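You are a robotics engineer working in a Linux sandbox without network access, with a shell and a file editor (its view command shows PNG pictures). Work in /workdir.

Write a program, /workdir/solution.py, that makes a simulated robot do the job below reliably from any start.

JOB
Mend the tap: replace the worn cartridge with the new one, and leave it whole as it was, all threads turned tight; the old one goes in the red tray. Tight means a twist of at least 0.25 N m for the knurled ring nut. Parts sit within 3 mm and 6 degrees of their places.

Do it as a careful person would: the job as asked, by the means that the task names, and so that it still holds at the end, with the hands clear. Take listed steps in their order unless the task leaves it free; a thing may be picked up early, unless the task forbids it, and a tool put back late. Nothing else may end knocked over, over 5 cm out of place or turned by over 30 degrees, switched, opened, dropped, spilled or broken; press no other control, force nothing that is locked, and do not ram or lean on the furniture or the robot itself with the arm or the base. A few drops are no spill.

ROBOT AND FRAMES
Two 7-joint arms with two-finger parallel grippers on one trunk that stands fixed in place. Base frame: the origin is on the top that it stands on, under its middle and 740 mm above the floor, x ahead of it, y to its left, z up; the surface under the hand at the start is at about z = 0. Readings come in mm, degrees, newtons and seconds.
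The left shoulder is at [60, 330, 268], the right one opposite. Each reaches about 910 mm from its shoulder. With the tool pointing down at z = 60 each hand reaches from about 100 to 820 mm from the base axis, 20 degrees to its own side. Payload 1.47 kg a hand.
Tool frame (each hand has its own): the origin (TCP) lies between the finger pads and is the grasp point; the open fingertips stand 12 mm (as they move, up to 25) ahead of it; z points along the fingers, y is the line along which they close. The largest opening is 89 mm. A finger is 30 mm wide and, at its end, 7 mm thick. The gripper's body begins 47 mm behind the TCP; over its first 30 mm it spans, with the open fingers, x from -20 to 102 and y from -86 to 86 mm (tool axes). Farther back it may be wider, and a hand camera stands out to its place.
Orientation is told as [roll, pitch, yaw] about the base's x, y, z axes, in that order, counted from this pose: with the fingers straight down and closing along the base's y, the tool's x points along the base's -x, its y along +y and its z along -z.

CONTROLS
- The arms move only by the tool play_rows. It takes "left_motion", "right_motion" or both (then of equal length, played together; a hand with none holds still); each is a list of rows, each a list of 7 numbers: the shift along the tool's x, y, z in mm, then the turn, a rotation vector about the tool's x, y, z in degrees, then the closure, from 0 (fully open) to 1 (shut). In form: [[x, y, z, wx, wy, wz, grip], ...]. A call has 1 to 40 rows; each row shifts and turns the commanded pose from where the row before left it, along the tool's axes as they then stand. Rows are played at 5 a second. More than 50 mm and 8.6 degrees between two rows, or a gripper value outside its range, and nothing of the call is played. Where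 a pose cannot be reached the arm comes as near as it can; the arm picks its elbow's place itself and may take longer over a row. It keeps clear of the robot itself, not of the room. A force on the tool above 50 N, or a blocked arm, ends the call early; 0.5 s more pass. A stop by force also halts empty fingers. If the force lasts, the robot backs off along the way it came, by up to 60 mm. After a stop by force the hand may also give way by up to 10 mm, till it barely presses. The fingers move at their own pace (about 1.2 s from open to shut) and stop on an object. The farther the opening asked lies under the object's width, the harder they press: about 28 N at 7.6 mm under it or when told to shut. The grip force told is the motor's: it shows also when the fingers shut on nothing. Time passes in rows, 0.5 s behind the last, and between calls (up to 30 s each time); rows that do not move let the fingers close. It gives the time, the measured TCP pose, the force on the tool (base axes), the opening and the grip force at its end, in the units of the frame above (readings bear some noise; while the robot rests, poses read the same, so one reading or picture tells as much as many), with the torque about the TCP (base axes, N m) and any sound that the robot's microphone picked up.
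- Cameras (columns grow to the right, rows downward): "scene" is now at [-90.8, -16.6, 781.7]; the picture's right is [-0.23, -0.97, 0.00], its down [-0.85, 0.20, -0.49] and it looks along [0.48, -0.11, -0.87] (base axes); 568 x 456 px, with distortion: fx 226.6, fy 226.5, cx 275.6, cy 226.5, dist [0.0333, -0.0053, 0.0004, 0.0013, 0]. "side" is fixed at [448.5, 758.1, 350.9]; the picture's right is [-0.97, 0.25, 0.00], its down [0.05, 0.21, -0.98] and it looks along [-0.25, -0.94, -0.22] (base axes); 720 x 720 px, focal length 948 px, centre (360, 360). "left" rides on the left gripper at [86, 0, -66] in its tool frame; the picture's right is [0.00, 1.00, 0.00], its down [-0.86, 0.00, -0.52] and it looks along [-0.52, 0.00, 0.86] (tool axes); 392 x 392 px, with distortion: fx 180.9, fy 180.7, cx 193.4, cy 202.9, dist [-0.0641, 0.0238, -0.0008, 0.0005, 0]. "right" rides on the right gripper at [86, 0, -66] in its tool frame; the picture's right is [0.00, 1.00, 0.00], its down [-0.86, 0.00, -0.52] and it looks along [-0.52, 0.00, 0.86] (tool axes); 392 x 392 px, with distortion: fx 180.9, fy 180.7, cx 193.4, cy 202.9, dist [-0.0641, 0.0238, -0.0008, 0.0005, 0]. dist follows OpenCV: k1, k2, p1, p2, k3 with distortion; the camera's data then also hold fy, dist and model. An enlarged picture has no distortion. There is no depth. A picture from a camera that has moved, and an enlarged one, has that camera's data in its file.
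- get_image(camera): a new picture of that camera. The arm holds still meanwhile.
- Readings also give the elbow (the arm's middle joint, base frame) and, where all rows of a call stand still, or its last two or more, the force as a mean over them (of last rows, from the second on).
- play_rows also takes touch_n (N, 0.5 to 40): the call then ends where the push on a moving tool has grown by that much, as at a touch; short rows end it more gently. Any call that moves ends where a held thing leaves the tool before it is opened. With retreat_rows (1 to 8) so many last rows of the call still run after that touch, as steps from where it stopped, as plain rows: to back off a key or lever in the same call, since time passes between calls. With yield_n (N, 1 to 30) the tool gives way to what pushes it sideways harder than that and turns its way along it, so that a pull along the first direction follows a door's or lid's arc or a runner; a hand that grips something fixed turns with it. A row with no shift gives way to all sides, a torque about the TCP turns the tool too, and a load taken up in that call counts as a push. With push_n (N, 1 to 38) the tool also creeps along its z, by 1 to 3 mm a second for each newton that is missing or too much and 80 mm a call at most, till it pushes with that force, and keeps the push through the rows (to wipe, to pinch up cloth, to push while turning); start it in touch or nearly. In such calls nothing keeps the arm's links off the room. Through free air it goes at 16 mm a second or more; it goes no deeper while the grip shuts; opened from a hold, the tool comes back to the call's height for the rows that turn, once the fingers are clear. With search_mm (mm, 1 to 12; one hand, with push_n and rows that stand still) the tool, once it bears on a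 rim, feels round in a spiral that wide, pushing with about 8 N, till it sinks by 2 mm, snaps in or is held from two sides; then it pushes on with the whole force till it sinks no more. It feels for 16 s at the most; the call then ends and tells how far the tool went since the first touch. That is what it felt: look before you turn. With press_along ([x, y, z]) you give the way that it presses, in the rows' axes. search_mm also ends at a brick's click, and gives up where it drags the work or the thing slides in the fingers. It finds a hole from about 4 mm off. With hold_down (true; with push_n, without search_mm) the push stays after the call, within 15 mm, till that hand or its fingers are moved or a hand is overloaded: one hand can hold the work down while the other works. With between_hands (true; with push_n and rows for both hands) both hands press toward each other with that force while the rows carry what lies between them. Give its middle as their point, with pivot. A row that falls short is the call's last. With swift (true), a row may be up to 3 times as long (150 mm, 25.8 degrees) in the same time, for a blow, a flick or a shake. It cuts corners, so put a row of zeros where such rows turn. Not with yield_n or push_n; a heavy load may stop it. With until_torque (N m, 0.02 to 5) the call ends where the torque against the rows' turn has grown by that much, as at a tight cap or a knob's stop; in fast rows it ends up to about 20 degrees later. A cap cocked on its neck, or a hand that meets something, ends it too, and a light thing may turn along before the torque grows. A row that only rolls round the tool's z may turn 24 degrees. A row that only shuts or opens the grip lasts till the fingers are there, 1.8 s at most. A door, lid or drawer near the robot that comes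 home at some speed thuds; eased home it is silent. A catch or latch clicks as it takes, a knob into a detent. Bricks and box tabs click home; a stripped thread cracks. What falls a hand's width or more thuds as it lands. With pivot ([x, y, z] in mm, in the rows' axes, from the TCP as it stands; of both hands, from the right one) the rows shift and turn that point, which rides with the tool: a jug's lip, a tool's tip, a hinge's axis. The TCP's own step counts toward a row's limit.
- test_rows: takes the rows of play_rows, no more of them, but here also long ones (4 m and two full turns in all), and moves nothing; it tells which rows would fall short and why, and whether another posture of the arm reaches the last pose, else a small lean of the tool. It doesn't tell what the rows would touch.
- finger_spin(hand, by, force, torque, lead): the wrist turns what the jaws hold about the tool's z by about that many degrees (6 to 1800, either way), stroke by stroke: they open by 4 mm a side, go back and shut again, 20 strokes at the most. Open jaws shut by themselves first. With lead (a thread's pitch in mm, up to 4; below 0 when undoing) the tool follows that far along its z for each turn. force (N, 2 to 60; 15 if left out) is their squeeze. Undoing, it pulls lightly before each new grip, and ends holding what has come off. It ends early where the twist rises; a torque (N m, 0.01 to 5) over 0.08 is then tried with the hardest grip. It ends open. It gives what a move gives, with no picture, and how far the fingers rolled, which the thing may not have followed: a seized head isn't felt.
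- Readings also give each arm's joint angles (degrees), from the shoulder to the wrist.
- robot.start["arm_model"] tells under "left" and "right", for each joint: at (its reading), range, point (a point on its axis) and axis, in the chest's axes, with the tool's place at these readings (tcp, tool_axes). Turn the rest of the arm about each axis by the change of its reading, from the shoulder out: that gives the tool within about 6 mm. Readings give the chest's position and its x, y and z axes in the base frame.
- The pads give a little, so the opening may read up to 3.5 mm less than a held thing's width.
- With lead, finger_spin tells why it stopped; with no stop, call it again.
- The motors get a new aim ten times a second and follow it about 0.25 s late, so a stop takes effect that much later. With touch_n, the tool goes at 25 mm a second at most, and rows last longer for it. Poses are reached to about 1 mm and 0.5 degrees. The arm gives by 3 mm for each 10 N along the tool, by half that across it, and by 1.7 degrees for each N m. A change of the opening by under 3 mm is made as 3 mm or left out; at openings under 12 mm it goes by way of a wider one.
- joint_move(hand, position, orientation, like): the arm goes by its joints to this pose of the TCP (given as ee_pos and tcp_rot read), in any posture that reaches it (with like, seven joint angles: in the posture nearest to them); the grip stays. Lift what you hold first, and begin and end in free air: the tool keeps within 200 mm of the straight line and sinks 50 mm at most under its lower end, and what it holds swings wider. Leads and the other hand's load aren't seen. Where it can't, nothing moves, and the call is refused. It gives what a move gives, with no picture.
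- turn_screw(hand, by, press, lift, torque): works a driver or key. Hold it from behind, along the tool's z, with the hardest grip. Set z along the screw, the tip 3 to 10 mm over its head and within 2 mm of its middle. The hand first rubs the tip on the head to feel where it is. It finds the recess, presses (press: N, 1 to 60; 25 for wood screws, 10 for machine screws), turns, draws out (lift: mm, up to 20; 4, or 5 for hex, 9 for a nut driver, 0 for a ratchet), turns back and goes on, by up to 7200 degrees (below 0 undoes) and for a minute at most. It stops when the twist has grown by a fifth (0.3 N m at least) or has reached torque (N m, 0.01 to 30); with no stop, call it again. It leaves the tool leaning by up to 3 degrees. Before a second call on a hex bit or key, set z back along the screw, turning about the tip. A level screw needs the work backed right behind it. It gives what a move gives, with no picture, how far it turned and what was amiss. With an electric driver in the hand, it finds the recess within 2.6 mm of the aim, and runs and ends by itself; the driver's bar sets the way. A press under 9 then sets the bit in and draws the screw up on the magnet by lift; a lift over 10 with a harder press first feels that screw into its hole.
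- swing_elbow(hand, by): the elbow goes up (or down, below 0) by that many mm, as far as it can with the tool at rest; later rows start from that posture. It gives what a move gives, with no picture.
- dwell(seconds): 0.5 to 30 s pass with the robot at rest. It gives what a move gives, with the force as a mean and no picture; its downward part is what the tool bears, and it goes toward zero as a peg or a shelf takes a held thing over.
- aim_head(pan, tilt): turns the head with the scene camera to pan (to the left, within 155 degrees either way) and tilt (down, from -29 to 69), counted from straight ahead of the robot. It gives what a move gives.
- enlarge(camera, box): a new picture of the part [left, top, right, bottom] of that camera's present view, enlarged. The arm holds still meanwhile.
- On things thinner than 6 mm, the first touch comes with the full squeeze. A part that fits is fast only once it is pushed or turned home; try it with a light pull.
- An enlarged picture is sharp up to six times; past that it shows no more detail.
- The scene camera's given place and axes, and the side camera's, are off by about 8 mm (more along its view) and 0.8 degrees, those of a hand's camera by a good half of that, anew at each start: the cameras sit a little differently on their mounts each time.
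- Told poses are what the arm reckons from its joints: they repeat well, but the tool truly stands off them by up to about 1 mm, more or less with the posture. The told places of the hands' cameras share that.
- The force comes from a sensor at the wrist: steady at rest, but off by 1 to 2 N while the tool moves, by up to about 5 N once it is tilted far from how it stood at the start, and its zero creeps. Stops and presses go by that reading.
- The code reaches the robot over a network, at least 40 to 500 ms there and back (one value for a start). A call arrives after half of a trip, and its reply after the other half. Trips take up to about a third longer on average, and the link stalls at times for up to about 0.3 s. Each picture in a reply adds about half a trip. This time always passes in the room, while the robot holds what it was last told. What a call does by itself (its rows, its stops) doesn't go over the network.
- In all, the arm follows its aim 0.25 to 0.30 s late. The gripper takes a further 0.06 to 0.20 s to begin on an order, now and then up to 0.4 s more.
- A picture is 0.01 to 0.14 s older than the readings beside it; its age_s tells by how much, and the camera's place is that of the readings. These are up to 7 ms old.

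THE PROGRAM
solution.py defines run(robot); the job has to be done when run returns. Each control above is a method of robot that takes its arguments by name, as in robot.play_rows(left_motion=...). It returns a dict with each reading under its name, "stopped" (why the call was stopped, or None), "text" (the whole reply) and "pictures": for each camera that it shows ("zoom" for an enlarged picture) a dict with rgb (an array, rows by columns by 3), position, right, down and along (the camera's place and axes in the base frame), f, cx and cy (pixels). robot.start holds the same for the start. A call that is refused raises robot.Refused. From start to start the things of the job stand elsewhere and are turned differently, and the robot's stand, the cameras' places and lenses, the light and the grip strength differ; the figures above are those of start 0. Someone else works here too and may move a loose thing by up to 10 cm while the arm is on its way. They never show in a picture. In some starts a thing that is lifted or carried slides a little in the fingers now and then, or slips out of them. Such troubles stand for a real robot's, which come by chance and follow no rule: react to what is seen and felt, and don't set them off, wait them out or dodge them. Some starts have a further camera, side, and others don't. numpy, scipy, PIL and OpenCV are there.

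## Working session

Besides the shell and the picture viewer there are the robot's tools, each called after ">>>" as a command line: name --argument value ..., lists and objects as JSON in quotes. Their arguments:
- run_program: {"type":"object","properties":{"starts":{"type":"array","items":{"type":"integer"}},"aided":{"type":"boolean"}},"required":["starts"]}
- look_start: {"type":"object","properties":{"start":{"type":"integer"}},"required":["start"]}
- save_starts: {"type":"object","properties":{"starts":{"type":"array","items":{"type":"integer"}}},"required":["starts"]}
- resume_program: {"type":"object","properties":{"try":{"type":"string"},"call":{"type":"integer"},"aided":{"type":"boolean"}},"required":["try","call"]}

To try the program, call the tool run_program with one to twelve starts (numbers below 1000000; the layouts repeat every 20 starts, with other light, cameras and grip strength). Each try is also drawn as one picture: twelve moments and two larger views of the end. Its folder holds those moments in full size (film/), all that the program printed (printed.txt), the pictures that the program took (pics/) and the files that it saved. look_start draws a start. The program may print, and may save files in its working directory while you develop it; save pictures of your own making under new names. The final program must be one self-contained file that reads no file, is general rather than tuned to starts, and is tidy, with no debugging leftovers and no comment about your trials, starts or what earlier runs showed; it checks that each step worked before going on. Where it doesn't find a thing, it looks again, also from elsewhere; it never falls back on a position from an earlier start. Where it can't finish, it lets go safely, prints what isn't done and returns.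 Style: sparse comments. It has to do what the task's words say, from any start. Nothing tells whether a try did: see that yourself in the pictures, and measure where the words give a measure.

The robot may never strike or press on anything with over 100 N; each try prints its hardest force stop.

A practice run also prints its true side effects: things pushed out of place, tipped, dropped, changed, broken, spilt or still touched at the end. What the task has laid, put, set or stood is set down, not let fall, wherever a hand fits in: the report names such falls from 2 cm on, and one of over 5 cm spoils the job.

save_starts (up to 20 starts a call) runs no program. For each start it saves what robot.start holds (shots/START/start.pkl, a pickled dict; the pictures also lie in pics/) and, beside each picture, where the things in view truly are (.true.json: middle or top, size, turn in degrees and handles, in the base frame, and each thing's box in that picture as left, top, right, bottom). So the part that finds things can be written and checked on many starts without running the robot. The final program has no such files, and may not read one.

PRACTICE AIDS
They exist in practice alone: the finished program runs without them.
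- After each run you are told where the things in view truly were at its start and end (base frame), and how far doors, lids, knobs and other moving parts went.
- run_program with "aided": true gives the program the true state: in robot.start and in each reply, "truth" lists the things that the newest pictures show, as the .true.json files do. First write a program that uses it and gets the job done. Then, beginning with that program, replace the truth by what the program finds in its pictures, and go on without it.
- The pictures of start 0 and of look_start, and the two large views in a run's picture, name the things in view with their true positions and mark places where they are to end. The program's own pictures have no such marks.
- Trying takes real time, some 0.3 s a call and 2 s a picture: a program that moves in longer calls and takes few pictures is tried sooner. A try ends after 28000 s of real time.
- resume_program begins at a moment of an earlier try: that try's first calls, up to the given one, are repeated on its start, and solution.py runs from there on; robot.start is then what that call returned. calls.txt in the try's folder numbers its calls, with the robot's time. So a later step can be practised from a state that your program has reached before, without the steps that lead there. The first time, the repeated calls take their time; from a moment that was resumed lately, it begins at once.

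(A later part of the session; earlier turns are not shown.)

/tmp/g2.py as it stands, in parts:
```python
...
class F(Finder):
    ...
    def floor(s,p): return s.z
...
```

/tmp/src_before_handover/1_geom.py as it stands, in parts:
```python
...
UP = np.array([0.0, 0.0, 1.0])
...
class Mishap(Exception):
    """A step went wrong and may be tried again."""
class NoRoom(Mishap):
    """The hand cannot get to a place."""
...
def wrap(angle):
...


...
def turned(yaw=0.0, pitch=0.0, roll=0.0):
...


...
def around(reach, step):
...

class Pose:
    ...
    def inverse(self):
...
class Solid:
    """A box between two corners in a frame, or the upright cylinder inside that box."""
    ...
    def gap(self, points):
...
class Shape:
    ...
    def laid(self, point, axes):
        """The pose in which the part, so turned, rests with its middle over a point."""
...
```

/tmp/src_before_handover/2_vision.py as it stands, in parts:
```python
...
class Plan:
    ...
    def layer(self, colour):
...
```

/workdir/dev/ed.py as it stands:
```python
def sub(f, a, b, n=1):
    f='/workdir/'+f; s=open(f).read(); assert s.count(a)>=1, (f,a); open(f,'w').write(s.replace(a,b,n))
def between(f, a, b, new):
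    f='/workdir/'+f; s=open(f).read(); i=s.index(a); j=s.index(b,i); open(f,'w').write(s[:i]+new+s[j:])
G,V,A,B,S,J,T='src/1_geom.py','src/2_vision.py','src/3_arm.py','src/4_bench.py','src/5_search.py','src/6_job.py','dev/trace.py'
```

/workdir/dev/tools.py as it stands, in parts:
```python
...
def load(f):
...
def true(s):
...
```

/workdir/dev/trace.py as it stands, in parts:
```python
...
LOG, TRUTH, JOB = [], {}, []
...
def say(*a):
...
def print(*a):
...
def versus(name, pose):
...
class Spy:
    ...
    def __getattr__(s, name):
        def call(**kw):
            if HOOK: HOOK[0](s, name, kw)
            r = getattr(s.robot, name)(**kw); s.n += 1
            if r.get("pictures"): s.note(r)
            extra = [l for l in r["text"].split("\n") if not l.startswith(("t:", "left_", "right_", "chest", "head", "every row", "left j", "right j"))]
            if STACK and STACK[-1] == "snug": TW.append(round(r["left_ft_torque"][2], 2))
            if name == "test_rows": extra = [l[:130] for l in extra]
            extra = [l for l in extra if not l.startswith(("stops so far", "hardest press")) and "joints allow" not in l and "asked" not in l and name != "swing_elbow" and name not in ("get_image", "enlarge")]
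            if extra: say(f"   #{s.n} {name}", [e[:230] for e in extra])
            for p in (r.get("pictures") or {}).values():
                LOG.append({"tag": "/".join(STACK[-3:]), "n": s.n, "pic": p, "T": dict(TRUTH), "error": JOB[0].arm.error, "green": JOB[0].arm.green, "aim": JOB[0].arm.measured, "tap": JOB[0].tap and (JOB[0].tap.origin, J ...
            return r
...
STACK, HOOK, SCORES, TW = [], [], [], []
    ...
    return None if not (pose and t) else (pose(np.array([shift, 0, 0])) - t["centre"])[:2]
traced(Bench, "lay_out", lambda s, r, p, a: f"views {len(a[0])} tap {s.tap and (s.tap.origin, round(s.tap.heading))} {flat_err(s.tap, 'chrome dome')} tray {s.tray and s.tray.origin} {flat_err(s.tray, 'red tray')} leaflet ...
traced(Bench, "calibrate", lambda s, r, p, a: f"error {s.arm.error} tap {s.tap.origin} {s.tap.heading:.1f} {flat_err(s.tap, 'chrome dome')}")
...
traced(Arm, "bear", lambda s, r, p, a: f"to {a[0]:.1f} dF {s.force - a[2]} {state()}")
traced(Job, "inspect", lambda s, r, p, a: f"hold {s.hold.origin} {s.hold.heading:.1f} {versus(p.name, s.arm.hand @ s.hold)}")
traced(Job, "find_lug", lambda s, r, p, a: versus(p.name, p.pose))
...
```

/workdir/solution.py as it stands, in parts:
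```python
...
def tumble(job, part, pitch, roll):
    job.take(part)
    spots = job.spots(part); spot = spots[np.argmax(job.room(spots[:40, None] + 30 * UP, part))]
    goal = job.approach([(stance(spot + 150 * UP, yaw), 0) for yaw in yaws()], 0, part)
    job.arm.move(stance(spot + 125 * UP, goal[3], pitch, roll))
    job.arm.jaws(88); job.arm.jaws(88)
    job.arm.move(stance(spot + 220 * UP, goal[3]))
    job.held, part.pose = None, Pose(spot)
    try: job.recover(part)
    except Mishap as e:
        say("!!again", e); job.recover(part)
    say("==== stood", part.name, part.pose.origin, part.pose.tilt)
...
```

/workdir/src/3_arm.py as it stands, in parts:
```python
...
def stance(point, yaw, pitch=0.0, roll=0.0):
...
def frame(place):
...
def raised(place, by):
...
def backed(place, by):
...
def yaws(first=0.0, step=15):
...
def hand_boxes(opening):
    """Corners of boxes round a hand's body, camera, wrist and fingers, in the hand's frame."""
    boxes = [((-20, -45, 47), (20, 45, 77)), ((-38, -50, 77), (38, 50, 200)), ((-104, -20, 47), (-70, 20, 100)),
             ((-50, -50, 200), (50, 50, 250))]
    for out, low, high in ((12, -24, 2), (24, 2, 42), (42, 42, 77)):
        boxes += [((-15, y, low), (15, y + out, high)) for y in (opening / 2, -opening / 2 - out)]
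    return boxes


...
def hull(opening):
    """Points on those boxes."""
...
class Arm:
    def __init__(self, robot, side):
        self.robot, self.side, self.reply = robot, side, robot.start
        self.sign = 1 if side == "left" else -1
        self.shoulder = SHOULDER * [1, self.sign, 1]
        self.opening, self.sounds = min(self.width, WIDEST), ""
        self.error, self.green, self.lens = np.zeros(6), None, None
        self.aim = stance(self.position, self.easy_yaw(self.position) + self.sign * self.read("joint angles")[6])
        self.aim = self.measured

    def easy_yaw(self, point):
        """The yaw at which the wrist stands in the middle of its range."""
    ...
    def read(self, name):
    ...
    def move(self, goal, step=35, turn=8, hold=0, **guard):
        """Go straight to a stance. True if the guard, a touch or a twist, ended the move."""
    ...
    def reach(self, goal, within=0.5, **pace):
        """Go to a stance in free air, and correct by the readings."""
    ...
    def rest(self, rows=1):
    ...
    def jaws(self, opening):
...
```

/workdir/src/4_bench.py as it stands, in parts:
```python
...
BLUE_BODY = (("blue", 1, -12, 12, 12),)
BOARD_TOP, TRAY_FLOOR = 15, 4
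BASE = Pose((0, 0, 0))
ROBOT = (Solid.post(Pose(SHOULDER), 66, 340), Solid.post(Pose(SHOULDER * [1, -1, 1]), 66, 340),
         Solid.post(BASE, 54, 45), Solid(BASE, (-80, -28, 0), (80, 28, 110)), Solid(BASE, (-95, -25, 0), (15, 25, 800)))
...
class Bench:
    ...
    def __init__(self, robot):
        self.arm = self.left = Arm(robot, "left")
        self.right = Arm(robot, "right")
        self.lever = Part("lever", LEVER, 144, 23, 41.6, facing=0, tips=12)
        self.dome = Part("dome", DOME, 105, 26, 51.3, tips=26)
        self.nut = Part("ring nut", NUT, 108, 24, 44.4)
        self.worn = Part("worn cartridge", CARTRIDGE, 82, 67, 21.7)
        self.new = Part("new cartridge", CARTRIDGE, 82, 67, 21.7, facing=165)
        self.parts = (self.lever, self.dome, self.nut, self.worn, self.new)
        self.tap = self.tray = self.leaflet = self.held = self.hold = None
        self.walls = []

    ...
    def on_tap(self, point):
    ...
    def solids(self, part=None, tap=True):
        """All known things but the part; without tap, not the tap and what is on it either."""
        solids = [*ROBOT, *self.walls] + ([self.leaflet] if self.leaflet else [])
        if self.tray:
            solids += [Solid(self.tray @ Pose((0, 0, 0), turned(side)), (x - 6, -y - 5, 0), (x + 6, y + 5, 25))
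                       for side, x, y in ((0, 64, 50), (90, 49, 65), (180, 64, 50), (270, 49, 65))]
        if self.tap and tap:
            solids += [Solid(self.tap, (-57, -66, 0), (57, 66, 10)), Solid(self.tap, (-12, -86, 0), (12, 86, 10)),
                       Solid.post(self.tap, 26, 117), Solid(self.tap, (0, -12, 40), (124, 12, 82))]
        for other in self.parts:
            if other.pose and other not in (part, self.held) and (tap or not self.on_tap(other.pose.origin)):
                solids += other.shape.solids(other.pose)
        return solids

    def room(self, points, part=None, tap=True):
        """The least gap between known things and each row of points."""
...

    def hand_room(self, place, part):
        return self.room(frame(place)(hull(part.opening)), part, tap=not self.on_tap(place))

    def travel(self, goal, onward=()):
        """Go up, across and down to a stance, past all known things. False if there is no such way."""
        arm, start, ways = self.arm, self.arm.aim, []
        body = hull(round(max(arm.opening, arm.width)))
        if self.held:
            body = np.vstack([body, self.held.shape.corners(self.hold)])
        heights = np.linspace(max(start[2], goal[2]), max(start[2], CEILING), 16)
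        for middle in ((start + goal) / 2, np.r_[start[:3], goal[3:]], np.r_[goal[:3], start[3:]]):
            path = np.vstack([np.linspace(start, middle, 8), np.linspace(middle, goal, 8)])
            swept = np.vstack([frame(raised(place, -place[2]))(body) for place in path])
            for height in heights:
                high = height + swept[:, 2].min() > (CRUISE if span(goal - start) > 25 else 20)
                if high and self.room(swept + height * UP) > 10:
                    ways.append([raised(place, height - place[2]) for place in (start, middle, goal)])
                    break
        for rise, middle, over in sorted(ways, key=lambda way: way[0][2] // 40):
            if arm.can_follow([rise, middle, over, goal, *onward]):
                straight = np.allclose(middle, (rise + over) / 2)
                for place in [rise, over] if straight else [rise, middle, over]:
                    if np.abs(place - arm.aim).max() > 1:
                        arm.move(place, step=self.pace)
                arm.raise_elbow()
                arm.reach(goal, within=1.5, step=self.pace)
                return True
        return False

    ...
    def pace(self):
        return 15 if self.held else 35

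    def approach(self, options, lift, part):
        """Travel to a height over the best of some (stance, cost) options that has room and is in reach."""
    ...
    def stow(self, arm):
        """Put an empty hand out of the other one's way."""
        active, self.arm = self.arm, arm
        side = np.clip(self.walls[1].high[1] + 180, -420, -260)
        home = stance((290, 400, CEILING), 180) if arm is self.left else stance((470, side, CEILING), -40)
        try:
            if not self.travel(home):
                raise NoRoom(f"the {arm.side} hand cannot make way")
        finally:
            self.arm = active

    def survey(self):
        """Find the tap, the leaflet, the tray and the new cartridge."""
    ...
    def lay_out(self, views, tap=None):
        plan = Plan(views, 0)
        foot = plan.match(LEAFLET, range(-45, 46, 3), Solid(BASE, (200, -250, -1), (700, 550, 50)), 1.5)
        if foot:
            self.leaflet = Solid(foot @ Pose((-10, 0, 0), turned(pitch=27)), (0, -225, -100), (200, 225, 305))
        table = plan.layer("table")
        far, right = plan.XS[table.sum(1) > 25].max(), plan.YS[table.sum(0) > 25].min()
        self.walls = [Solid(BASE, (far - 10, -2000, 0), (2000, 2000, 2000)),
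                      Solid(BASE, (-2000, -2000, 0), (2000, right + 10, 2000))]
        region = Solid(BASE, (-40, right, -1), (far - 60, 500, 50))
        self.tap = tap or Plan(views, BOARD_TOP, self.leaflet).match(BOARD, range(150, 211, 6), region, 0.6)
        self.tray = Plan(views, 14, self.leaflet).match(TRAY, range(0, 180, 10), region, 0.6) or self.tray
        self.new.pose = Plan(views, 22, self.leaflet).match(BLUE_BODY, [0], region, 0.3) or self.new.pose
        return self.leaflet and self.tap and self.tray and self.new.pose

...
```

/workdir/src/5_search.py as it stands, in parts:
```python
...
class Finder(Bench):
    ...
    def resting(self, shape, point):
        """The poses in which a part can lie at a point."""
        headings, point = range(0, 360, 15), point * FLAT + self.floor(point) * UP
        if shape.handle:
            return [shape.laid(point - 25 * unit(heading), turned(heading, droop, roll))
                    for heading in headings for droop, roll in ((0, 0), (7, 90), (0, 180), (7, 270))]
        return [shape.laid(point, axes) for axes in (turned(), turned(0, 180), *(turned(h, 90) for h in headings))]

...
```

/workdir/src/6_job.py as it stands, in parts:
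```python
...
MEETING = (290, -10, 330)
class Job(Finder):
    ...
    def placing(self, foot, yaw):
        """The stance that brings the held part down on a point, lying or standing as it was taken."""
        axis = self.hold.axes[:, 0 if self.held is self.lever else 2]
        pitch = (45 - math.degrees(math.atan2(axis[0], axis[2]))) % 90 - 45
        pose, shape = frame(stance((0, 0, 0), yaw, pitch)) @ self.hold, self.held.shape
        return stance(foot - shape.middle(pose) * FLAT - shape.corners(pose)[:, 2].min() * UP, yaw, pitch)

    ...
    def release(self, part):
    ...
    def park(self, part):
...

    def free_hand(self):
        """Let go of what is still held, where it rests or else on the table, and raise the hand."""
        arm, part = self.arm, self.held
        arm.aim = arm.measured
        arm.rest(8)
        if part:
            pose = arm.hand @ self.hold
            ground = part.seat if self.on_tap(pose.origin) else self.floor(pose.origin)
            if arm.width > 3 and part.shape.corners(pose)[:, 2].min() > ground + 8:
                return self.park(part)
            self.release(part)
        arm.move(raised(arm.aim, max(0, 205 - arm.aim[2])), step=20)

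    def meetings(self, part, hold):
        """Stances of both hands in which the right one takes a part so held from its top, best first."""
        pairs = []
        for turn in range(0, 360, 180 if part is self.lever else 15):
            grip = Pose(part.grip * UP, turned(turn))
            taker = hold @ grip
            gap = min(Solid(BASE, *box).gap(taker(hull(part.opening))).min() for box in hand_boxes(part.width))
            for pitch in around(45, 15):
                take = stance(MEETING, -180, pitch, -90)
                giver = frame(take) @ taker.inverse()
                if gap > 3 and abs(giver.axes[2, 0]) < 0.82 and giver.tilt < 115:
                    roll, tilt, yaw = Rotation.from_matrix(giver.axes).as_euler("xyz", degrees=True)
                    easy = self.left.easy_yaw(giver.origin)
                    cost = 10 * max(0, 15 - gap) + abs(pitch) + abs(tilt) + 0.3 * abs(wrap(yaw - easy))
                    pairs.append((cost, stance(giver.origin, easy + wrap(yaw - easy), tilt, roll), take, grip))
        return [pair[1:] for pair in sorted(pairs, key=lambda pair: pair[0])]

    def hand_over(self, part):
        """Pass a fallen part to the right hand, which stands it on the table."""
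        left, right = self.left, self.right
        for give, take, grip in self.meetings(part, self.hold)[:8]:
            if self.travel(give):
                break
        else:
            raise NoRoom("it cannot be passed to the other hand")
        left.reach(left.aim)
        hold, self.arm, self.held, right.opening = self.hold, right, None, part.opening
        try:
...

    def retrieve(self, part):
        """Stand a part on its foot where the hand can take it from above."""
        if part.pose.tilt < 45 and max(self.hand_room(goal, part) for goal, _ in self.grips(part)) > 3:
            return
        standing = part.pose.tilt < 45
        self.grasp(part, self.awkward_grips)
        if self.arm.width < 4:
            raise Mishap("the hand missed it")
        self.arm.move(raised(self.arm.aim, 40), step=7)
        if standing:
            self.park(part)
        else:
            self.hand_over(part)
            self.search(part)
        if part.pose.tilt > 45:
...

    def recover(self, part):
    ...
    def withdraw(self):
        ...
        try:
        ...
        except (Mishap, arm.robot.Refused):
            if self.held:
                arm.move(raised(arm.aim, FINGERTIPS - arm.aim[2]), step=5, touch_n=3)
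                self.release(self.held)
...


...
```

```bash
cd /workdir && python3 - <<'E'
import pickle,numpy as np
np.set_printoptions(precision=1,suppress=True)
s=pickle.load(open('shots/0/start.pkl','rb'))
m=s['arm_model']['left']
print(type(m), m if not isinstance(m,dict) else m.keys())
import json;print(json.dumps(m,default=str)[:1800])
E
cat /tmp/f3.py
```

```text
<class 'dict'> dict_keys(['at', 'range', 'point', 'axis', 'slides', 'tcp', 'tool_axes'])
{"at": [63.03, -28.91, -24.77, 122.22, -11.67, 84.54, -137.75], "range": [[-175.0, 175.0], [-116.0, 118.0], [-175.0, 175.0], [-3.0, 181.0], [-175.0, 175.0], [-95.0, 178.0], [-175.0, 175.0]], "point": [[60.0, 330.0, 0.0], [60.0, 330.0, 0.0], [-4.2, 456.2, 256.5], [34.3, 429.0, 279.6], [302.9, 207.0, 322.5], [302.9, 207.0, 322.5], [359.1, 155.9, 225.4]], "axis": [[0.0, 0.0, -1.0], [0.8913, 0.4535, 0.0], [0.2192, -0.4309, -0.8754], [0.643, 0.7386, -0.2025], [-0.7377, 0.6683, 0.0953], [0.6713, 0.7412, -0.0012], [0.0009, 0.0007, 1.0]], "slides": [false, false, false, false, false, false, false], "tcp": [359.0, 155.8, 75.6], "tool_axes": [[-1.0, -0.0014, 0.0009], [-0.0014, 1.0, -0.0007], [-0.0009, -0.0007, -1.0]]}
import glob,pickle
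for f in sorted(glob.glob('/workdir/src/*.py')): exec(open(f).read())
np.set_printoptions(precision=0, suppress=True, linewidth=170)
class R: start=pickle.load(open('/workdir/shots/0/start.pkl','rb'))
j=Job(R); print(j.left.aim,j.right.aim)
j.tap=Pose((320,50,0),turned(180)); j.tray=Pose((225,-128,0))
for p,poses in ((j.nut,(turned(0,180),turned(40,90))),(j.dome,(turned(0,180),turned(40,90))),(j.new,(turned(40,90),)),(j.lever,(turned(0,0,180),turned(0,7,90),turned(0,7,270)))):
  for ax in poses:
    p.pose=p.shape.laid(np.array([400.,250,0]),ax); seen=set()
    for g,c in j.awkward_grips(p):
        if not 0<=g[3]<360 or (p.pose.tilt>135 and p is not j.lever and g[3]>=15): continue
        j.hold=frame(g).inverse()@p.pose; j.held=p
        w={j.nut:44,j.dome:52,j.new:30,j.lever:20 if p.pose.tilt>135 else 7}[p]; j.left.reply={**j.left.reply,'left_gripper_width':w}
        m=j.meetings(p,j.hold); print(p.name,round(p.pose.tilt),g[2:5],c,len(m),*(m[0][:2] if m else ()), j.placing(np.array([400.,250,0]),g[3])[2:5])
```

```bash
cd /workdir && cp -r src /tmp/src_021 && python3 - <<'E'
exec(open('/workdir/dev/ed.py').read())
import re
# per-arm load
sub(A,'self.error, self.green, self.lens = np.zeros(6), None, None','self.error, self.green, self.lens = np.zeros(6), None, None\n        self.held = self.hold = None')
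sub(A,'((-50, -50, 200), (50, 50, 250))','((-50, -50, 200), (50, 50, 300))')
sub(B,'self.tap = self.tray = self.leaflet = self.held = self.hold = None\n        self.walls = []','self.tap = self.tray = self.leaflet = None')
sub(B,'other not in (part, self.held) and','other not in (part, self.left.held, self.right.held) and')
sub(B,'''        solids = [*ROBOT, *self.walls] + ([self.leaflet] if self.leaflet else [])
''','''        solids = [*ROBOT] + ([self.leaflet] if self.leaflet else [])
        if self.tap:
            solids += [Solid(self.tap, (-2000, -2000, 0), (-BACK_WALL, 2000, 2000)),
                       Solid(self.tap, (-2000, SIDE_WALL, 0), (2000, 2000, 2000))]
''')
sub(B,'BOARD_TOP, TRAY_FLOOR = 15, 4\n','BOARD_TOP, TRAY_FLOOR = 15, 4\nBACK_WALL, SIDE_WALL = 450, 685  # room behind the tap and to its right\n')
between(B,'    def hand_room','    def travel','''    def hand_room(self, place, part):
        hand, tap = frame(place), not self.on_tap(place)
        corners = np.vstack([solid.corners() for solid in self.solids(part, tap)])
        gaps = [Solid(hand, *box).gap(corners).min() for box in hand_boxes(part.opening)]
        return min(self.room(hand(hull(part.opening)), part, tap), *gaps)

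''')
sub(B,'''        if self.held:
            body = np.vstack([body, self.held.shape.corners(self.hold)])''','''        if arm.held:
            body = np.vstack([body, arm.held.shape.corners(arm.hold)])''')
sub(B,'return 15 if self.held else 35','return 15 if self.arm.held or self.arm is self.right else 35')
sub(B,'side = np.clip(self.walls[1].high[1] + 180, -420, -260)','side = np.clip(self.tap.origin[1] - SIDE_WALL + 180, -420, -260)')
between(B,'        table = plan.layer("table")','        self.tap = tap or','        region = Solid(BASE, (-40, -450, -1), (700, 500, 50))\n')
sub(S,'''        return [shape.laid(point, axes) for axes in (turned(), turned(0, 180), *(turned(h, 90) for h in headings))]''','''        lying = [turned(heading, tilt) for heading in headings for tilt in (85, 90)]
        return [shape.laid(point, axes) for axes in (turned(), turned(0, 180), *lying)]''')
s=open('/workdir/'+J).read()
s=s.replace('self.held','self.arm.held').replace('self.hold','self.arm.hold')
open('/workdir/'+J,'w').write(s)
E
grep -n "self.arm.held\|self.arm.hold" src/6_job.py; git -C /workdir status 2>/dev/null | head -2; grep -h "lay_out" runs/020_*/log.txt | cut -c1-220 | head -30
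```

```text
42:        axis = self.arm.hold.axes[:, 0 if self.arm.held is self.lever else 2]
44:        pose, shape = frame(stance((0, 0, 0), yaw, pitch)) @ self.arm.hold, self.arm.held.shape
65:        self.arm.held, self.arm.hold = part, arm.hand.inverse() @ part.pose
82:        guess = hand @ self.arm.hold
89:        self.arm.hold = hand.inverse() @ pose
90:        if part is self.new and abs(wrap(self.arm.hold.heading - 180)) < 45:
91:            self.arm.hold = hand.inverse() @ (find_lug(view, pose) or pose)
119:        arm.move(raised(arm.aim, height - self.arm.hold.origin[2] - arm.aim[2]), step=7)
130:        self.arm.hold = Pose(-self.nut.grip * UP)
147:        arm, easy, foot = self.arm, self.arm.easy_yaw(self.tap.origin), self.arm.position[2] + self.arm.hold.origin[2]
172:        part.pose = arm.hand @ self.arm.hold
174:        self.arm.held, arm.aim = None, arm.measured
198:        pose, easy = frame(goal) @ self.arm.hold, self.left.easy_yaw(goal)
242:            choices = yaws(seat.heading - self.arm.hold.heading, 360)
248:            yaw += wrap(seat.heading - self.arm.hold.heading - yaw)
298:        arm, part = self.arm, self.arm.held
302:            pose = arm.hand @ self.arm.hold
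329:        for give, take, grip in self.meetings(part, self.arm.hold)[:8]:
335:        hold, self.arm, self.arm.held, right.opening = self.arm.hold, right, None, part.opening
350:            self.arm.held, self.arm.hold = part, grip.inverse()
358:                self.arm.held, self.arm.hold = part, hold
408:            if self.arm.held:
410:                self.release(self.arm.held)
  lay_out  views 3 tap (array([318.,  46.,   0.]), 180) [-2. -4.] tray [ 226.7 -130.7    0. ] [ 1.7 -2.7] leaflet [472.  42.   0.] [-2.  1.] new [200.  74.   0.] [ -6. -12.] 
  lay_out  views 3 tap (array([319.9,  49.8,   0. ]), 180) [-0.1 -0.2] tray [ 226. -132.    0.] [ 1. -4.] leaflet [476.  40.   0.] [ 2. -1.] new [204.  74.   0.] [ -2. -12.] 
  lay_out  views 3 tap (array([224., 144.,   0.]), 180) [ 4. -6.] tray None None leaflet [376. 350.   0.] [6.7 5.2] new None None 
  lay_out  views 4 tap (array([224., 146.,   0.]), 180) [ 4. -4.] tray None None leaflet [376. 350.   0.] [6.7 5.2] new None None 
  lay_out  views 5 tap (array([224., 146.,   0.]), 180) [ 4. -4.] tray None None leaflet [376. 350.   0.] [6.7 5.2] new None None 
  lay_out  views 6 tap (array([224., 148.,   0.]), 180) [ 4. -2.] tray None None leaflet [376. 352.   0.] [6.7 7.2] new None None 
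  lay_out  views 3 tap (array([174., 186.,   0.]), 174) [  4. -14.] tray [ 175.3 -155.3    0. ] [ 2.3 -0.3] leaflet [324. 234.   0.] [6.9 9. ] new [202. -12.   0.] [0. 2.] 
  lay_out  views 3 tap (array([170.1, 200.2,   0. ]), -180) [0.1 0.2] tray [ 174. -158.    0.] [ 1. -3.] leaflet [316. 236.   0.] [-1.1 11. ] new [192. -10.   0.] [-10.   4.] 
  lay_out  views 3 tap (array([173.7, 145.1,   0. ]), 180) [ 3.7 -4.9] tray [260. -56.   0.] [ 3. -3.] leaflet [364. 276.   0.] [ 8.6 -1.6] new [248.  52.   0.] [-1. -9.] 
  lay_out  views 3 tap (array([170.3, 149.6,   0. ]), 180) [ 0.3 -0.4] tray [258. -56.   0.] [ 1. -3.] leaflet [356. 286.   0.] [0.6 8.4] new [244.  56.   0.] [-5. -5.] 
  lay_out  views 3 tap (array([320.,  50.,   0.]), 180) [0. 0.] tray [ 388. -158.    0.] [ 2. -4.] leaflet [540. 114.   0.] [3.8 4. ] new [240. 108.   0.] [-9. -5.] 
  lay_out  views 3 tap (array([320. ,  50.3,   0. ]), 180) [0.  0.3] tray [ 390. -156.    0.] [ 4. -2.] leaflet [540. 110.   0.] [ 3.8 -0. ] new [240. 104.   0.] [-9. -9.] 
  lay_out  views 3 tap (array([176., 148.,   0.]), 180) [ 6. -2.] tray [188. -78.   0.] [0. 0.] leaflet [348. 220.   0.] [5.7 3.8] new [228.  36.   0.] [10. -4.] 
  lay_out  views 3 tap (array([170.5, 149.9,   0. ]), 179) [ 0.5 -0.1] tray [188. -78.   0.] [0. 0.] leaflet [348. 222.   0.] [5.7 5.8] new [226.  36.   0.] [ 8. -4.] 
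  lay_out  views 3 tap (array([224., 144.,   0.]), 180) [ 4. -6.] tray [ 276.7 -181.3    0. ] [-0.3 -2.3] leaflet [408. 238.   0.] [ 7.3 -5.3] new [292. -16.   0.] [-1.  5.] 
  lay_out  views 3 tap (array([220.1, 149.9,   0. ]), 179) [ 0.1 -0.1] tray [ 276. -182.    0.] [-1. -3.] leaflet [400. 258.   0.] [0.7 9.8] new [280. -20.   0.] [-13.   1.] 
  lay_out  views 3 tap (array([170.7, 145.3,   0. ]), 174) [ 0.7 -4.7] tray [  49.6 -178.4    0. ] [-2.4 -3.4] leaflet [412. 128.   0.] [3.9 2. ] new [265.6 172.8   0. ] [-1.4 -8.2] 
  lay_out  views 3 tap (array([169.6, 150.4,   0. ]), 179) [-0.4  0.4] tray [  49.3 -177.3    0. ] [-2.7 -2.3] leaflet [412. 124.   0.] [ 3.9 -2. ] new [272. 168.   0.] [  5. -13.] 
  lay_out  views 3 tap (array([270., 234.,   0.]), 174) [  0. -16.] tray [356.6  53.7   0. ] [-0.4 -1.3] leaflet [404. 390.   0.] [-11.1   0. ] new [180. 108.   0.] [15. -8.] 
  lay_out  views 3 tap (array([270.4, 249.6,   0. ]), 180) [ 0.4 -0.4] tray [358.  54.   0.] [ 1. -1.] leaflet [416. 398.   0.] [0.9 8. ] new [172. 108.   0.] [ 7. -8.] 
  lay_out  views 3 tap (array([320., 144.,   0.]), 180) [ 0. -6.] tray [ 266. -150.    0.] [2. 0.] leaflet [476. 330.   0.] [6.3 1.3] new [252.  32.   0.] [-5. -7.] 
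  lay_out  views 3 tap (array([320.8, 149.8,   0. ]), 180) [ 0.8 -0.2] tray [ 266. -154.    0.] [ 2. -4.] leaflet [476. 338.   0.] [6.3 9.3] new [252.  32.   0.] [-5. -7.] 
```

```bash
cd /workdir && python3 - <<'E'
import json,glob
for s in range(20):
    seen={}
    for f in glob.glob(f'shots/{s}/pics/*.true.json'):
        d=json.load(open(f))
        for t in (d if isinstance(d,list) else d.get('things',[])):
            seen[t['name']]=t
    g=lambda n:(seen[n]['centre'][:2] if n in seen else None)
    print(s,'tap',g('chrome dome') or g('mixer lever'),'tray',g('red tray'),'new',g('new cartridge'),'leaf',g('leaflet'),seen.get('leaflet',{}).get('yaw'),[(k,t['centre'][:2]) for k,t in seen.items() if k not in('chrome dome','mixer lever','red tray','new cartridge','leaflet','scrap','worn cartridge','knurled ring nut')])
E
```

```text
0 tap [320.0, 50.0] tray [225.0, -128.0] new [206.0, 86.0] leaf [570.0, 41.0] -90.0 []
1 tap [220.0, 150.0] tray [271.0, -191.0] new [393.0, 35.0] leaf [462.0, 320.0] -106.0 []
2 tap [170.0, 200.0] tray None new [202.0, -14.0] leaf [413.0, 230.0] -89.0 []
3 tap [170.0, 150.0] tray [257.0, -53.0] new [249.0, 61.0] leaf [445.0, 312.0] -70.0 []
4 tap [320.0, 50.0] tray [386.0, -154.0] new [249.0, 113.0] leaf [631.0, 95.0] -100.0 []
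5 tap [170.0, 150.0] tray [188.0, -78.0] new [218.0, 40.0] leaf [435.0, 241.0] -76.0 [('contact glue tube', [490.0, 660.0])]
6 tap [220.0, 150.0] tray [277.0, -179.0] new [293.0, -21.0] leaf [492.0, 273.0] -74.0 [('contact glue tube', [540.0, 660.0])]
7 tap [170.0, 150.0] tray None new [267.0, 181.0] leaf [504.0, 131.0] -88.0 []
8 tap [270.0, 250.0] tray [357.0, 55.0] new [165.0, 116.0] leaf [511.0, 395.0] -87.0 []
9 tap [320.0, 150.0] tray [264.0, -150.0] new [257.0, 39.0] leaf [561.0, 299.0] -107.0 [('contact glue tube', [640.0, 660.0])]
10 tap [220.0, 200.0] tray [165.0, -12.0] new [319.0, 210.0] leaf [512.0, 223.0] -85.0 [('contact glue tube', [540.0, 710.0])]
11 tap [270.0, 100.0] tray [339.0, -123.0] new [353.0, 4.0] leaf [536.0, 139.0] -90.0 []
12 tap [170.0, 100.0] tray [142.0, -165.0] new [191.0, -41.0] leaf [386.0, 137.0] -72.0 [('contact glue tube', [490.0, 610.0])]
13 tap [270.0, 100.0] tray [188.0, -111.0] new [346.0, -12.0] leaf [495.0, 218.0] -86.0 []
14 tap [220.0, 150.0] tray [129.0, -37.0] new [231.0, 4.0] leaf [487.0, 345.0] -111.0 []
15 tap [170.0, 150.0] tray None new [111.0, -1.0] leaf [423.0, 204.0] -78.0 [('contact glue tube', [490.0, 660.0])]
16 tap [220.0, 150.0] tray [271.0, -38.0] new [344.0, 221.0] leaf [504.0, 164.0] -97.0 [('contact glue tube', [540.0, 660.0])]
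17 tap [170.0, 150.0] tray None new [256.0, -1.0] leaf [426.0, 158.0] -82.0 []
18 tap [170.0, 150.0] tray [151.0, -81.0] new [285.0, 145.0] leaf [467.0, 330.0] -78.0 []
19 tap [270.0, 100.0] tray [241.0, -130.0] new [358.0, -27.0] leaf [561.0, 158.0] -88.0 []
```

```bash
cd /workdir && python3 - <<'E'
exec(open('/workdir/dev/ed.py').read())
sub(B,'region = Solid(BASE, (-40, -450, -1), (700, 500, 50))','region = Solid(BASE, (-40, -400, -1), (570, 500, 50))')
s=open('/workdir/'+J).read()
out=[];has=False
for line in s.split('\n'):
    if line.startswith('    def '): has=False
    if has: line=line.replace('self.arm.hel','arm.hel').replace('self.arm.hol','arm.hol')
    if line.strip().startswith(('arm = ','arm, ')): has=True
    out.append(line)
open('/workdir/'+J,'w').write('\n'.join(out))
between(J,'    def free_hand','    def retrieve','''    def free_hand(self):
        """Let go of what is still held, where it rests or else on the table, and raise the hand."""
        arm, part = self.arm, self.arm.held
        arm.aim = arm.measured
        arm.rest(8)
        if part:
            pose = arm.hand @ arm.hold
            ground = part.seat if self.on_tap(pose.origin) else self.floor(pose.origin)
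            if arm.width > 3 and part.shape.corners(pose)[:, 2].min() > ground + 8:
                self.park(part)
            else:
                self.release(part)
        arm.move(raised(arm.aim, max(0, 205 - arm.aim[2])), step=20)
        if arm is self.right:
            arm.opening = 0
            self.stow(arm)
            self.arm = self.left
            self.free_hand()

    def meetings(self, part, hold):
        """Stances of both hands in which the right one takes a part so held from its top, best first."""
        pairs = []
        for turn in range(0, 360, 180 if part is self.lever else 15):
            grip = Pose(part.grip * UP, turned(turn))
            taker = hold @ grip
            gap = min(Solid(BASE, *box).gap(taker(hull(part.opening))).min() for box in hand_boxes(part.width))
            for pitch in around(45, 15):
                take = stance(MEETING, -180, pitch, -90)
                giver = frame(take) @ taker.inverse()
                if gap > 3 and abs(giver.axes[2, 0]) < 0.82 and giver.tilt < 115:
                    roll, tilt, yaw = Rotation.from_matrix(giver.axes).as_euler("xyz", degrees=True)
                    easy = self.left.easy_yaw(giver.origin)
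                    cost = 10 * max(0, 15 - gap) + abs(pitch) + abs(tilt) + giver.tilt + 0.3 * abs(wrap(yaw - easy))
                    pairs.append((cost, stance(giver.origin, easy + wrap(yaw - easy), tilt, roll), take, grip))
        return [pair[1:] for pair in sorted(pairs, key=lambda pair: pair[0])]

    def hand_over(self, part):
        """Pass a fallen part to the right hand, which stands it on the table."""
        left, right = self.left, self.right
        for give, take, grip in self.meetings(part, left.hold)[:8]:
            if self.hand_room(backed(give, 90), part) > 20 and self.travel(give, [backed(give, 90)]):
                break
        else:
            raise NoRoom("it cannot be passed to the other hand")
        left.reach(left.aim)
        self.arm, right.opening = right, part.opening
        if not self.travel(backed(take, 90), [take]):
            raise NoRoom("the other hand cannot get at it")
        if not right.move(take, step=10, touch_n=6):
            right.reach(take)
            right.jaws(0)
        if abs(right.width - part.width) > 3:
            right.jaws(part.opening)
            right.move(backed(take, 90), step=15)
            raise Mishap("the other hand did not get it")
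        right.held, right.hold, left.held = part, grip.inverse(), None
        left.jaws(left.width + 20)
        left.move(backed(left.aim, 90), step=15)
        self.stow(left)
        self.free_hand()

''')
sub(T,' walls {s.walls[0].low[0]} {s.walls[1].high[1]}','')
sub(T,'hold {s.hold.origin} {s.hold.heading:.1f} {versus(p.name, s.arm.hand @ s.hold)}','hold {s.arm.hold.origin} {s.arm.hold.heading:.1f} {versus(p.name, s.arm.hand @ s.arm.hold)}')
sub(T,'''            if STACK and STACK[-1] == "snug"''','''            if "right_elbow" in r and JOB and JOB[0].arm is JOB[0].right and name != "test_rows": say(f"   #{s.n} {name} R {r['right_ee_pos']} {r['right_tcp_rot']} elbow {r['right_elbow']} w {r['right_gripper_width']} F {r['right_contact_force']}")
            if STACK and STACK[-1] == "snug"''')
sub('dev/flip.py','job.held, part.pose','job.arm.held, part.pose')
E
cat > dev/flip.py <<'E'

# test: take a part, lay it over by letting it go from a tilted hand close above the table, then recover it
def tumble(job, part, pitch, roll):
    job.take(part)
    spots = job.spots(part); spot = spots[np.argmax(job.room(spots[:40, None] + 30 * UP, part))]
    goal = job.approach([(stance(spot + 150 * UP, yaw), 0) for yaw in yaws()], 0, part)
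    job.arm.move(stance(spot + 125 * UP, goal[3], pitch, roll))
    job.arm.jaws(88); job.arm.jaws(88)
    job.arm.move(stance(spot + 220 * UP, goal[3]))
    job.arm.held, part.pose = None, Pose(spot)
    for k in range(3):
        try:
            job.recover(part); break
        except Mishap as e:
            say("!!again", e)
    say("==== stood", part.name, part.pose.origin, part.pose.tilt)
def _run(robot):
    job = Job(robot); job.survey()
    tumble(job, job.lever, 0, 62)
    tumble(job, job.new, 0, 40)
    tumble(job, job.dome, 50, 0)
    tumble(job, job.nut, 0, 55)
E
sed -i 's/j.hold=/j.left.hold=/; s/j.held=/j.left.held=/; s/(p,j.hold)/(p,j.left.hold)/' /tmp/f3.py; python3 /tmp/f3.py; ./mk dev/trace.py dev/flip.py
```

```text
[359. 156. 344.   0.   0.   0.] [ 374. -116.  384.    0.    0.   -0.]
ring nut 180 [27.  0.  0.] 0.0 24 [290.  23. 330. 180. -45.  90.] [ 290  -10  330 -180   45  -90] [27.  0.  0.]
ring nut 180 [30.  0. 22.] 22.0 24 [290.  26. 330. 219. -53.  57.] [ 290  -10  330 -180   30  -90] [30.  0. 22.]
ring nut 180 [ 30.   0. -22.] 22.0 24 [290.  26. 330. 141.  53.  57.] [ 290  -10  330 -180  -30  -90] [ 30.   0. -22.]
ring nut 90 [ 34.  40. -22.] 22.0 7 [290.   5. 341. 270. -22.   0.] [ 290  -10  330 -180    0  -90] [ 33.  40. -22.]
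ring nut 90 [ 34. 220.  22.] 22.0 7 [290.   5. 341.  90.  22.  -0.] [ 290  -10  330 -180    0  -90] [ 34. 220.  22.]
dome 180 [27.  0.  0.] 0.0 24 [290.  10. 330. 180. -45.  90.] [ 290  -10  330 -180   30  -90] [27.  0.  0.]
dome 180 [30.  0. 22.] 22.0 24 [290.  13. 330. 219. -53.  57.] [ 290  -10  330 -180   30  -90] [30.  0. 22.]
dome 180 [ 30.   0. -22.] 22.0 24 [290.  13. 330. 141.  53.  57.] [ 290  -10  330 -180  -30  -90] [ 30.   0. -22.]
dome 90 [ 37.  40. -22.] 22.0 7 [290.   1. 341. 270. -22.   0.] [ 290  -10  330 -180    0  -90] [ 37.  40. -22.]
dome 90 [ 37. 220.  22.] 22.0 7 [290.   1. 341.  90.  22.  -0.] [ 290  -10  330 -180    0  -90] [ 37. 220.  22.]
new cartridge 90 [27. 40.  0.] 0.0 105 [290.  42. 342. 270.   0.   0.] [ 290  -10  330 -180    0  -90] [27. 40.  0.]
new cartridge 90 [30. 40. 22.] 22.0 105 [305.  42. 330. 248.  -0. -90.] [ 290  -10  330 -180    0  -90] [30. 40. 22.]
new cartridge 90 [ 30.  40. -22.] 22.0 105 [290.  42. 345. 270. -22.   0.] [ 290  -10  330 -180    0  -90] [ 30.  40. -22.]
new cartridge 90 [ 27. 220.   0.] 0.0 43 [281.  42. 339.  90.   0. -45.] [ 290  -10  330 -180    0  -90] [ 27. 220.   0.]
new cartridge 90 [ 30. 220.  22.] 22.0 105 [290.  42. 345.  90.  22.  -0.] [ 290  -10  330 -180    0  -90] [ 30. 220.  22.]
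lever 180 [27.  0.  0.] 0.0 14 [228.  13. 330. 180.   0.  90.] [ 290  -10  330 -180    0  -90] [27.  0.  0.]
lever 180 [30.  0. 22.] 22.0 14 [228.  16. 330. 202.  -0.  90.] [ 290  -10  330 -180    0  -90] [30.  0. 22.]
lever 180 [ 30.   0. -22.] 22.0 14 [228.  16. 330. 158.   0.  90.] [ 290  -10  330 -180    0  -90] [ 30.   0. -22.]
lever 180 [ 27. 180.   0.] 0.0 14 [352.  13. 330. 180.   0.  90.] [ 290  -10  330 -180    0  -90] [ 27. 180.   0.]
lever 180 [ 30. 180.  22.] 22.0 14 [352.  16. 330. 202.   0.  90.] [ 290  -10  330 -180    0  -90] [ 30. 180.  22.]
lever 180 [ 30. 180. -22.] 22.0 14 [352.  16. 330. 158.   0.  90.] [ 290  -10  330 -180    0  -90] [ 30. 180. -22.]
lever 90 [30.  0. 22.] 22.0 6 [236. -10. 362. 180.   0.   0.] [ 290  -10  330 -180  -15  -90] [38.  0. 15.]
lever 90 [ 27. 180.   0.] 0.0 7 [230. -10. 344.   0.   7.  -0.] [ 290  -10  330 -180    0  -90] [ 35. 180.   7.]
lever 90 [ 30. 180. -22.] 22.0 6 [236. -10. 362.   0.   0.  -0.] [ 290  -10  330 -180  -15  -90] [ 38. 180. -15.]
```

>>> run_program --starts '[8,12,1,0]' --aided true

```text
start 8: the program ran to its end; ended at 87 s after 71 calls; force stops 0; side effects: tp lever is still touched; picture: runs/022_start8/film.png
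truly, at the start (base frame, mm): new cartridge middle [165.0, 116.0, 39.0], turned -72.0 degrees; chrome dome middle [270.0, 250.0, 122.0], turned -90.0 degrees; mixer lever middle [236.0, 250.0, 158.0], turned -90.0 degrees; worn cartridge middle [268.0, 250.0, 121.0], turned -90.0 degrees; scrap top [357.0, 55.0, 4.0], turned -83.0 degrees; leaflet middle [511.0, 395.0, 133.0], turned -87.0 degrees; red tray middle [357.0, 55.0, 13.0], turned -83.0 degrees
truly, at the end (base frame, mm): new cartridge middle [165.0, 116.0, 39.0], turned -72.0 degrees; knurled ring nut middle [270.0, 250.0, 117.0], turned -90.0 degrees; chrome dome middle [270.0, 250.0, 122.0], turned -90.0 degrees; mixer lever middle [508.0, 60.0, 128.0], turned -120.0 degrees; worn cartridge middle [268.0, 250.0, 121.0], turned -90.0 degrees; scrap top [357.0, 55.0, 4.0], turned -83.0 degrees; red tray middle [357.0, 55.0, 13.0], turned -83.0 degrees; leaflet middle [510.0, 401.0, 133.0], turned -87.0 degrees

start 12: the program ran to its end; ended at 668 s after 381 calls; force stops 0; side effects: none; picture: runs/022_start12/film.png
truly, at the start (base frame, mm): new cartridge middle [191.0, -41.0, 39.0], turned 149.0 degrees; chrome dome middle [170.0, 100.0, 122.0], turned -90.0 degrees; mixer lever middle [136.0, 100.0, 158.0], turned -90.0 degrees; scrap top [142.0, -165.0, 4.0], turned -109.0 degrees; leaflet middle [386.0, 137.0, 133.0], turned -72.0 degrees; red tray middle [142.0, -165.0, 13.0], turned -109.0 degrees; contact glue tube middle [490.0, 610.0, 75.0], turned -99.0 degrees
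truly, at the end (base frame, mm):

start 1: the program ran to its end; ended at 94 s after 66 calls; force stops 0; side effects: tp lever is still touched; picture: runs/022_start1/film.png
truly, at the start (base frame, mm): new cartridge middle [393.0, 35.0, 39.0], turned 47.0 degrees; chrome dome middle [220.0, 150.0, 122.0], turned -90.0 degrees; mixer lever middle [186.0, 150.0, 158.0], turned -90.0 degrees; worn cartridge middle [218.0, 150.0, 121.0], turned -90.0 degrees; scrap top [271.0, -191.0, 4.0], turned -107.0 degrees; leaflet middle [462.0, 320.0, 133.0], turned -106.0 degrees; red tray middle [271.0, -191.0, 13.0], turned -107.0 degrees
truly, at the end (base frame, mm): new cartridge middle [393.0, 35.0, 39.0], turned 47.0 degrees; knurled ring nut middle [220.0, 150.0, 117.0], turned -90.0 degrees; chrome dome middle [220.0, 150.0, 122.0], turned -90.0 degrees; mixer lever middle [412.0, -60.0, 124.0], turned -135.0 degrees; worn cartridge middle [219.0, 150.0, 121.0], turned -90.0 degrees; scrap top [271.0, -191.0, 4.0], turned -107.0 degrees; red tray middle [271.0, -191.0, 13.0], turned -107.0 degrees; leaflet middle [462.0, 320.0, 133.0], turned -106.0 degrees

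start 0: the program ran to its end; ended at 311 s after 603 calls; force stops 0; side effects: tp dome is still touched; picture: runs/022_start0/film.png
truly, at the start (base frame, mm): new cartridge middle [206.0, 86.0, 39.0], turned -69.0 degrees; chrome dome middle [320.0, 50.0, 122.0], turned -90.0 degrees; mixer lever middle [286.0, 50.0, 158.0], turned -90.0 degrees; worn cartridge middle [318.0, 50.0, 121.0], turned -90.0 degrees; scrap top [225.0, -128.0, 4.0], turned 38.0 degrees; leaflet middle [570.0, 41.0, 133.0], turned -90.0 degrees; red tray middle [225.0, -128.0, 13.0], turned 38.0 degrees
truly, at the end (base frame, mm): new cartridge middle [416.0, 377.0, 39.0], turned 15.0 degrees; knurled ring nut middle [320.0, 50.0, 117.0], turned -90.0 degrees; chrome dome middle [315.0, -224.0, 108.0], turned -160.0 degrees; mixer lever middle [297.0, 254.0, 14.0], turned 108.0 degrees; worn cartridge middle [318.0, 50.0, 121.0], turned -90.0 degrees; scrap top [225.0, -128.0, 4.0], turned 38.0 degrees; red tray middle [225.0, -128.0, 13.0], turned 38.0 degrees; leaflet middle [570.0, 41.0, 133.0], turned -90.0 degrees
```

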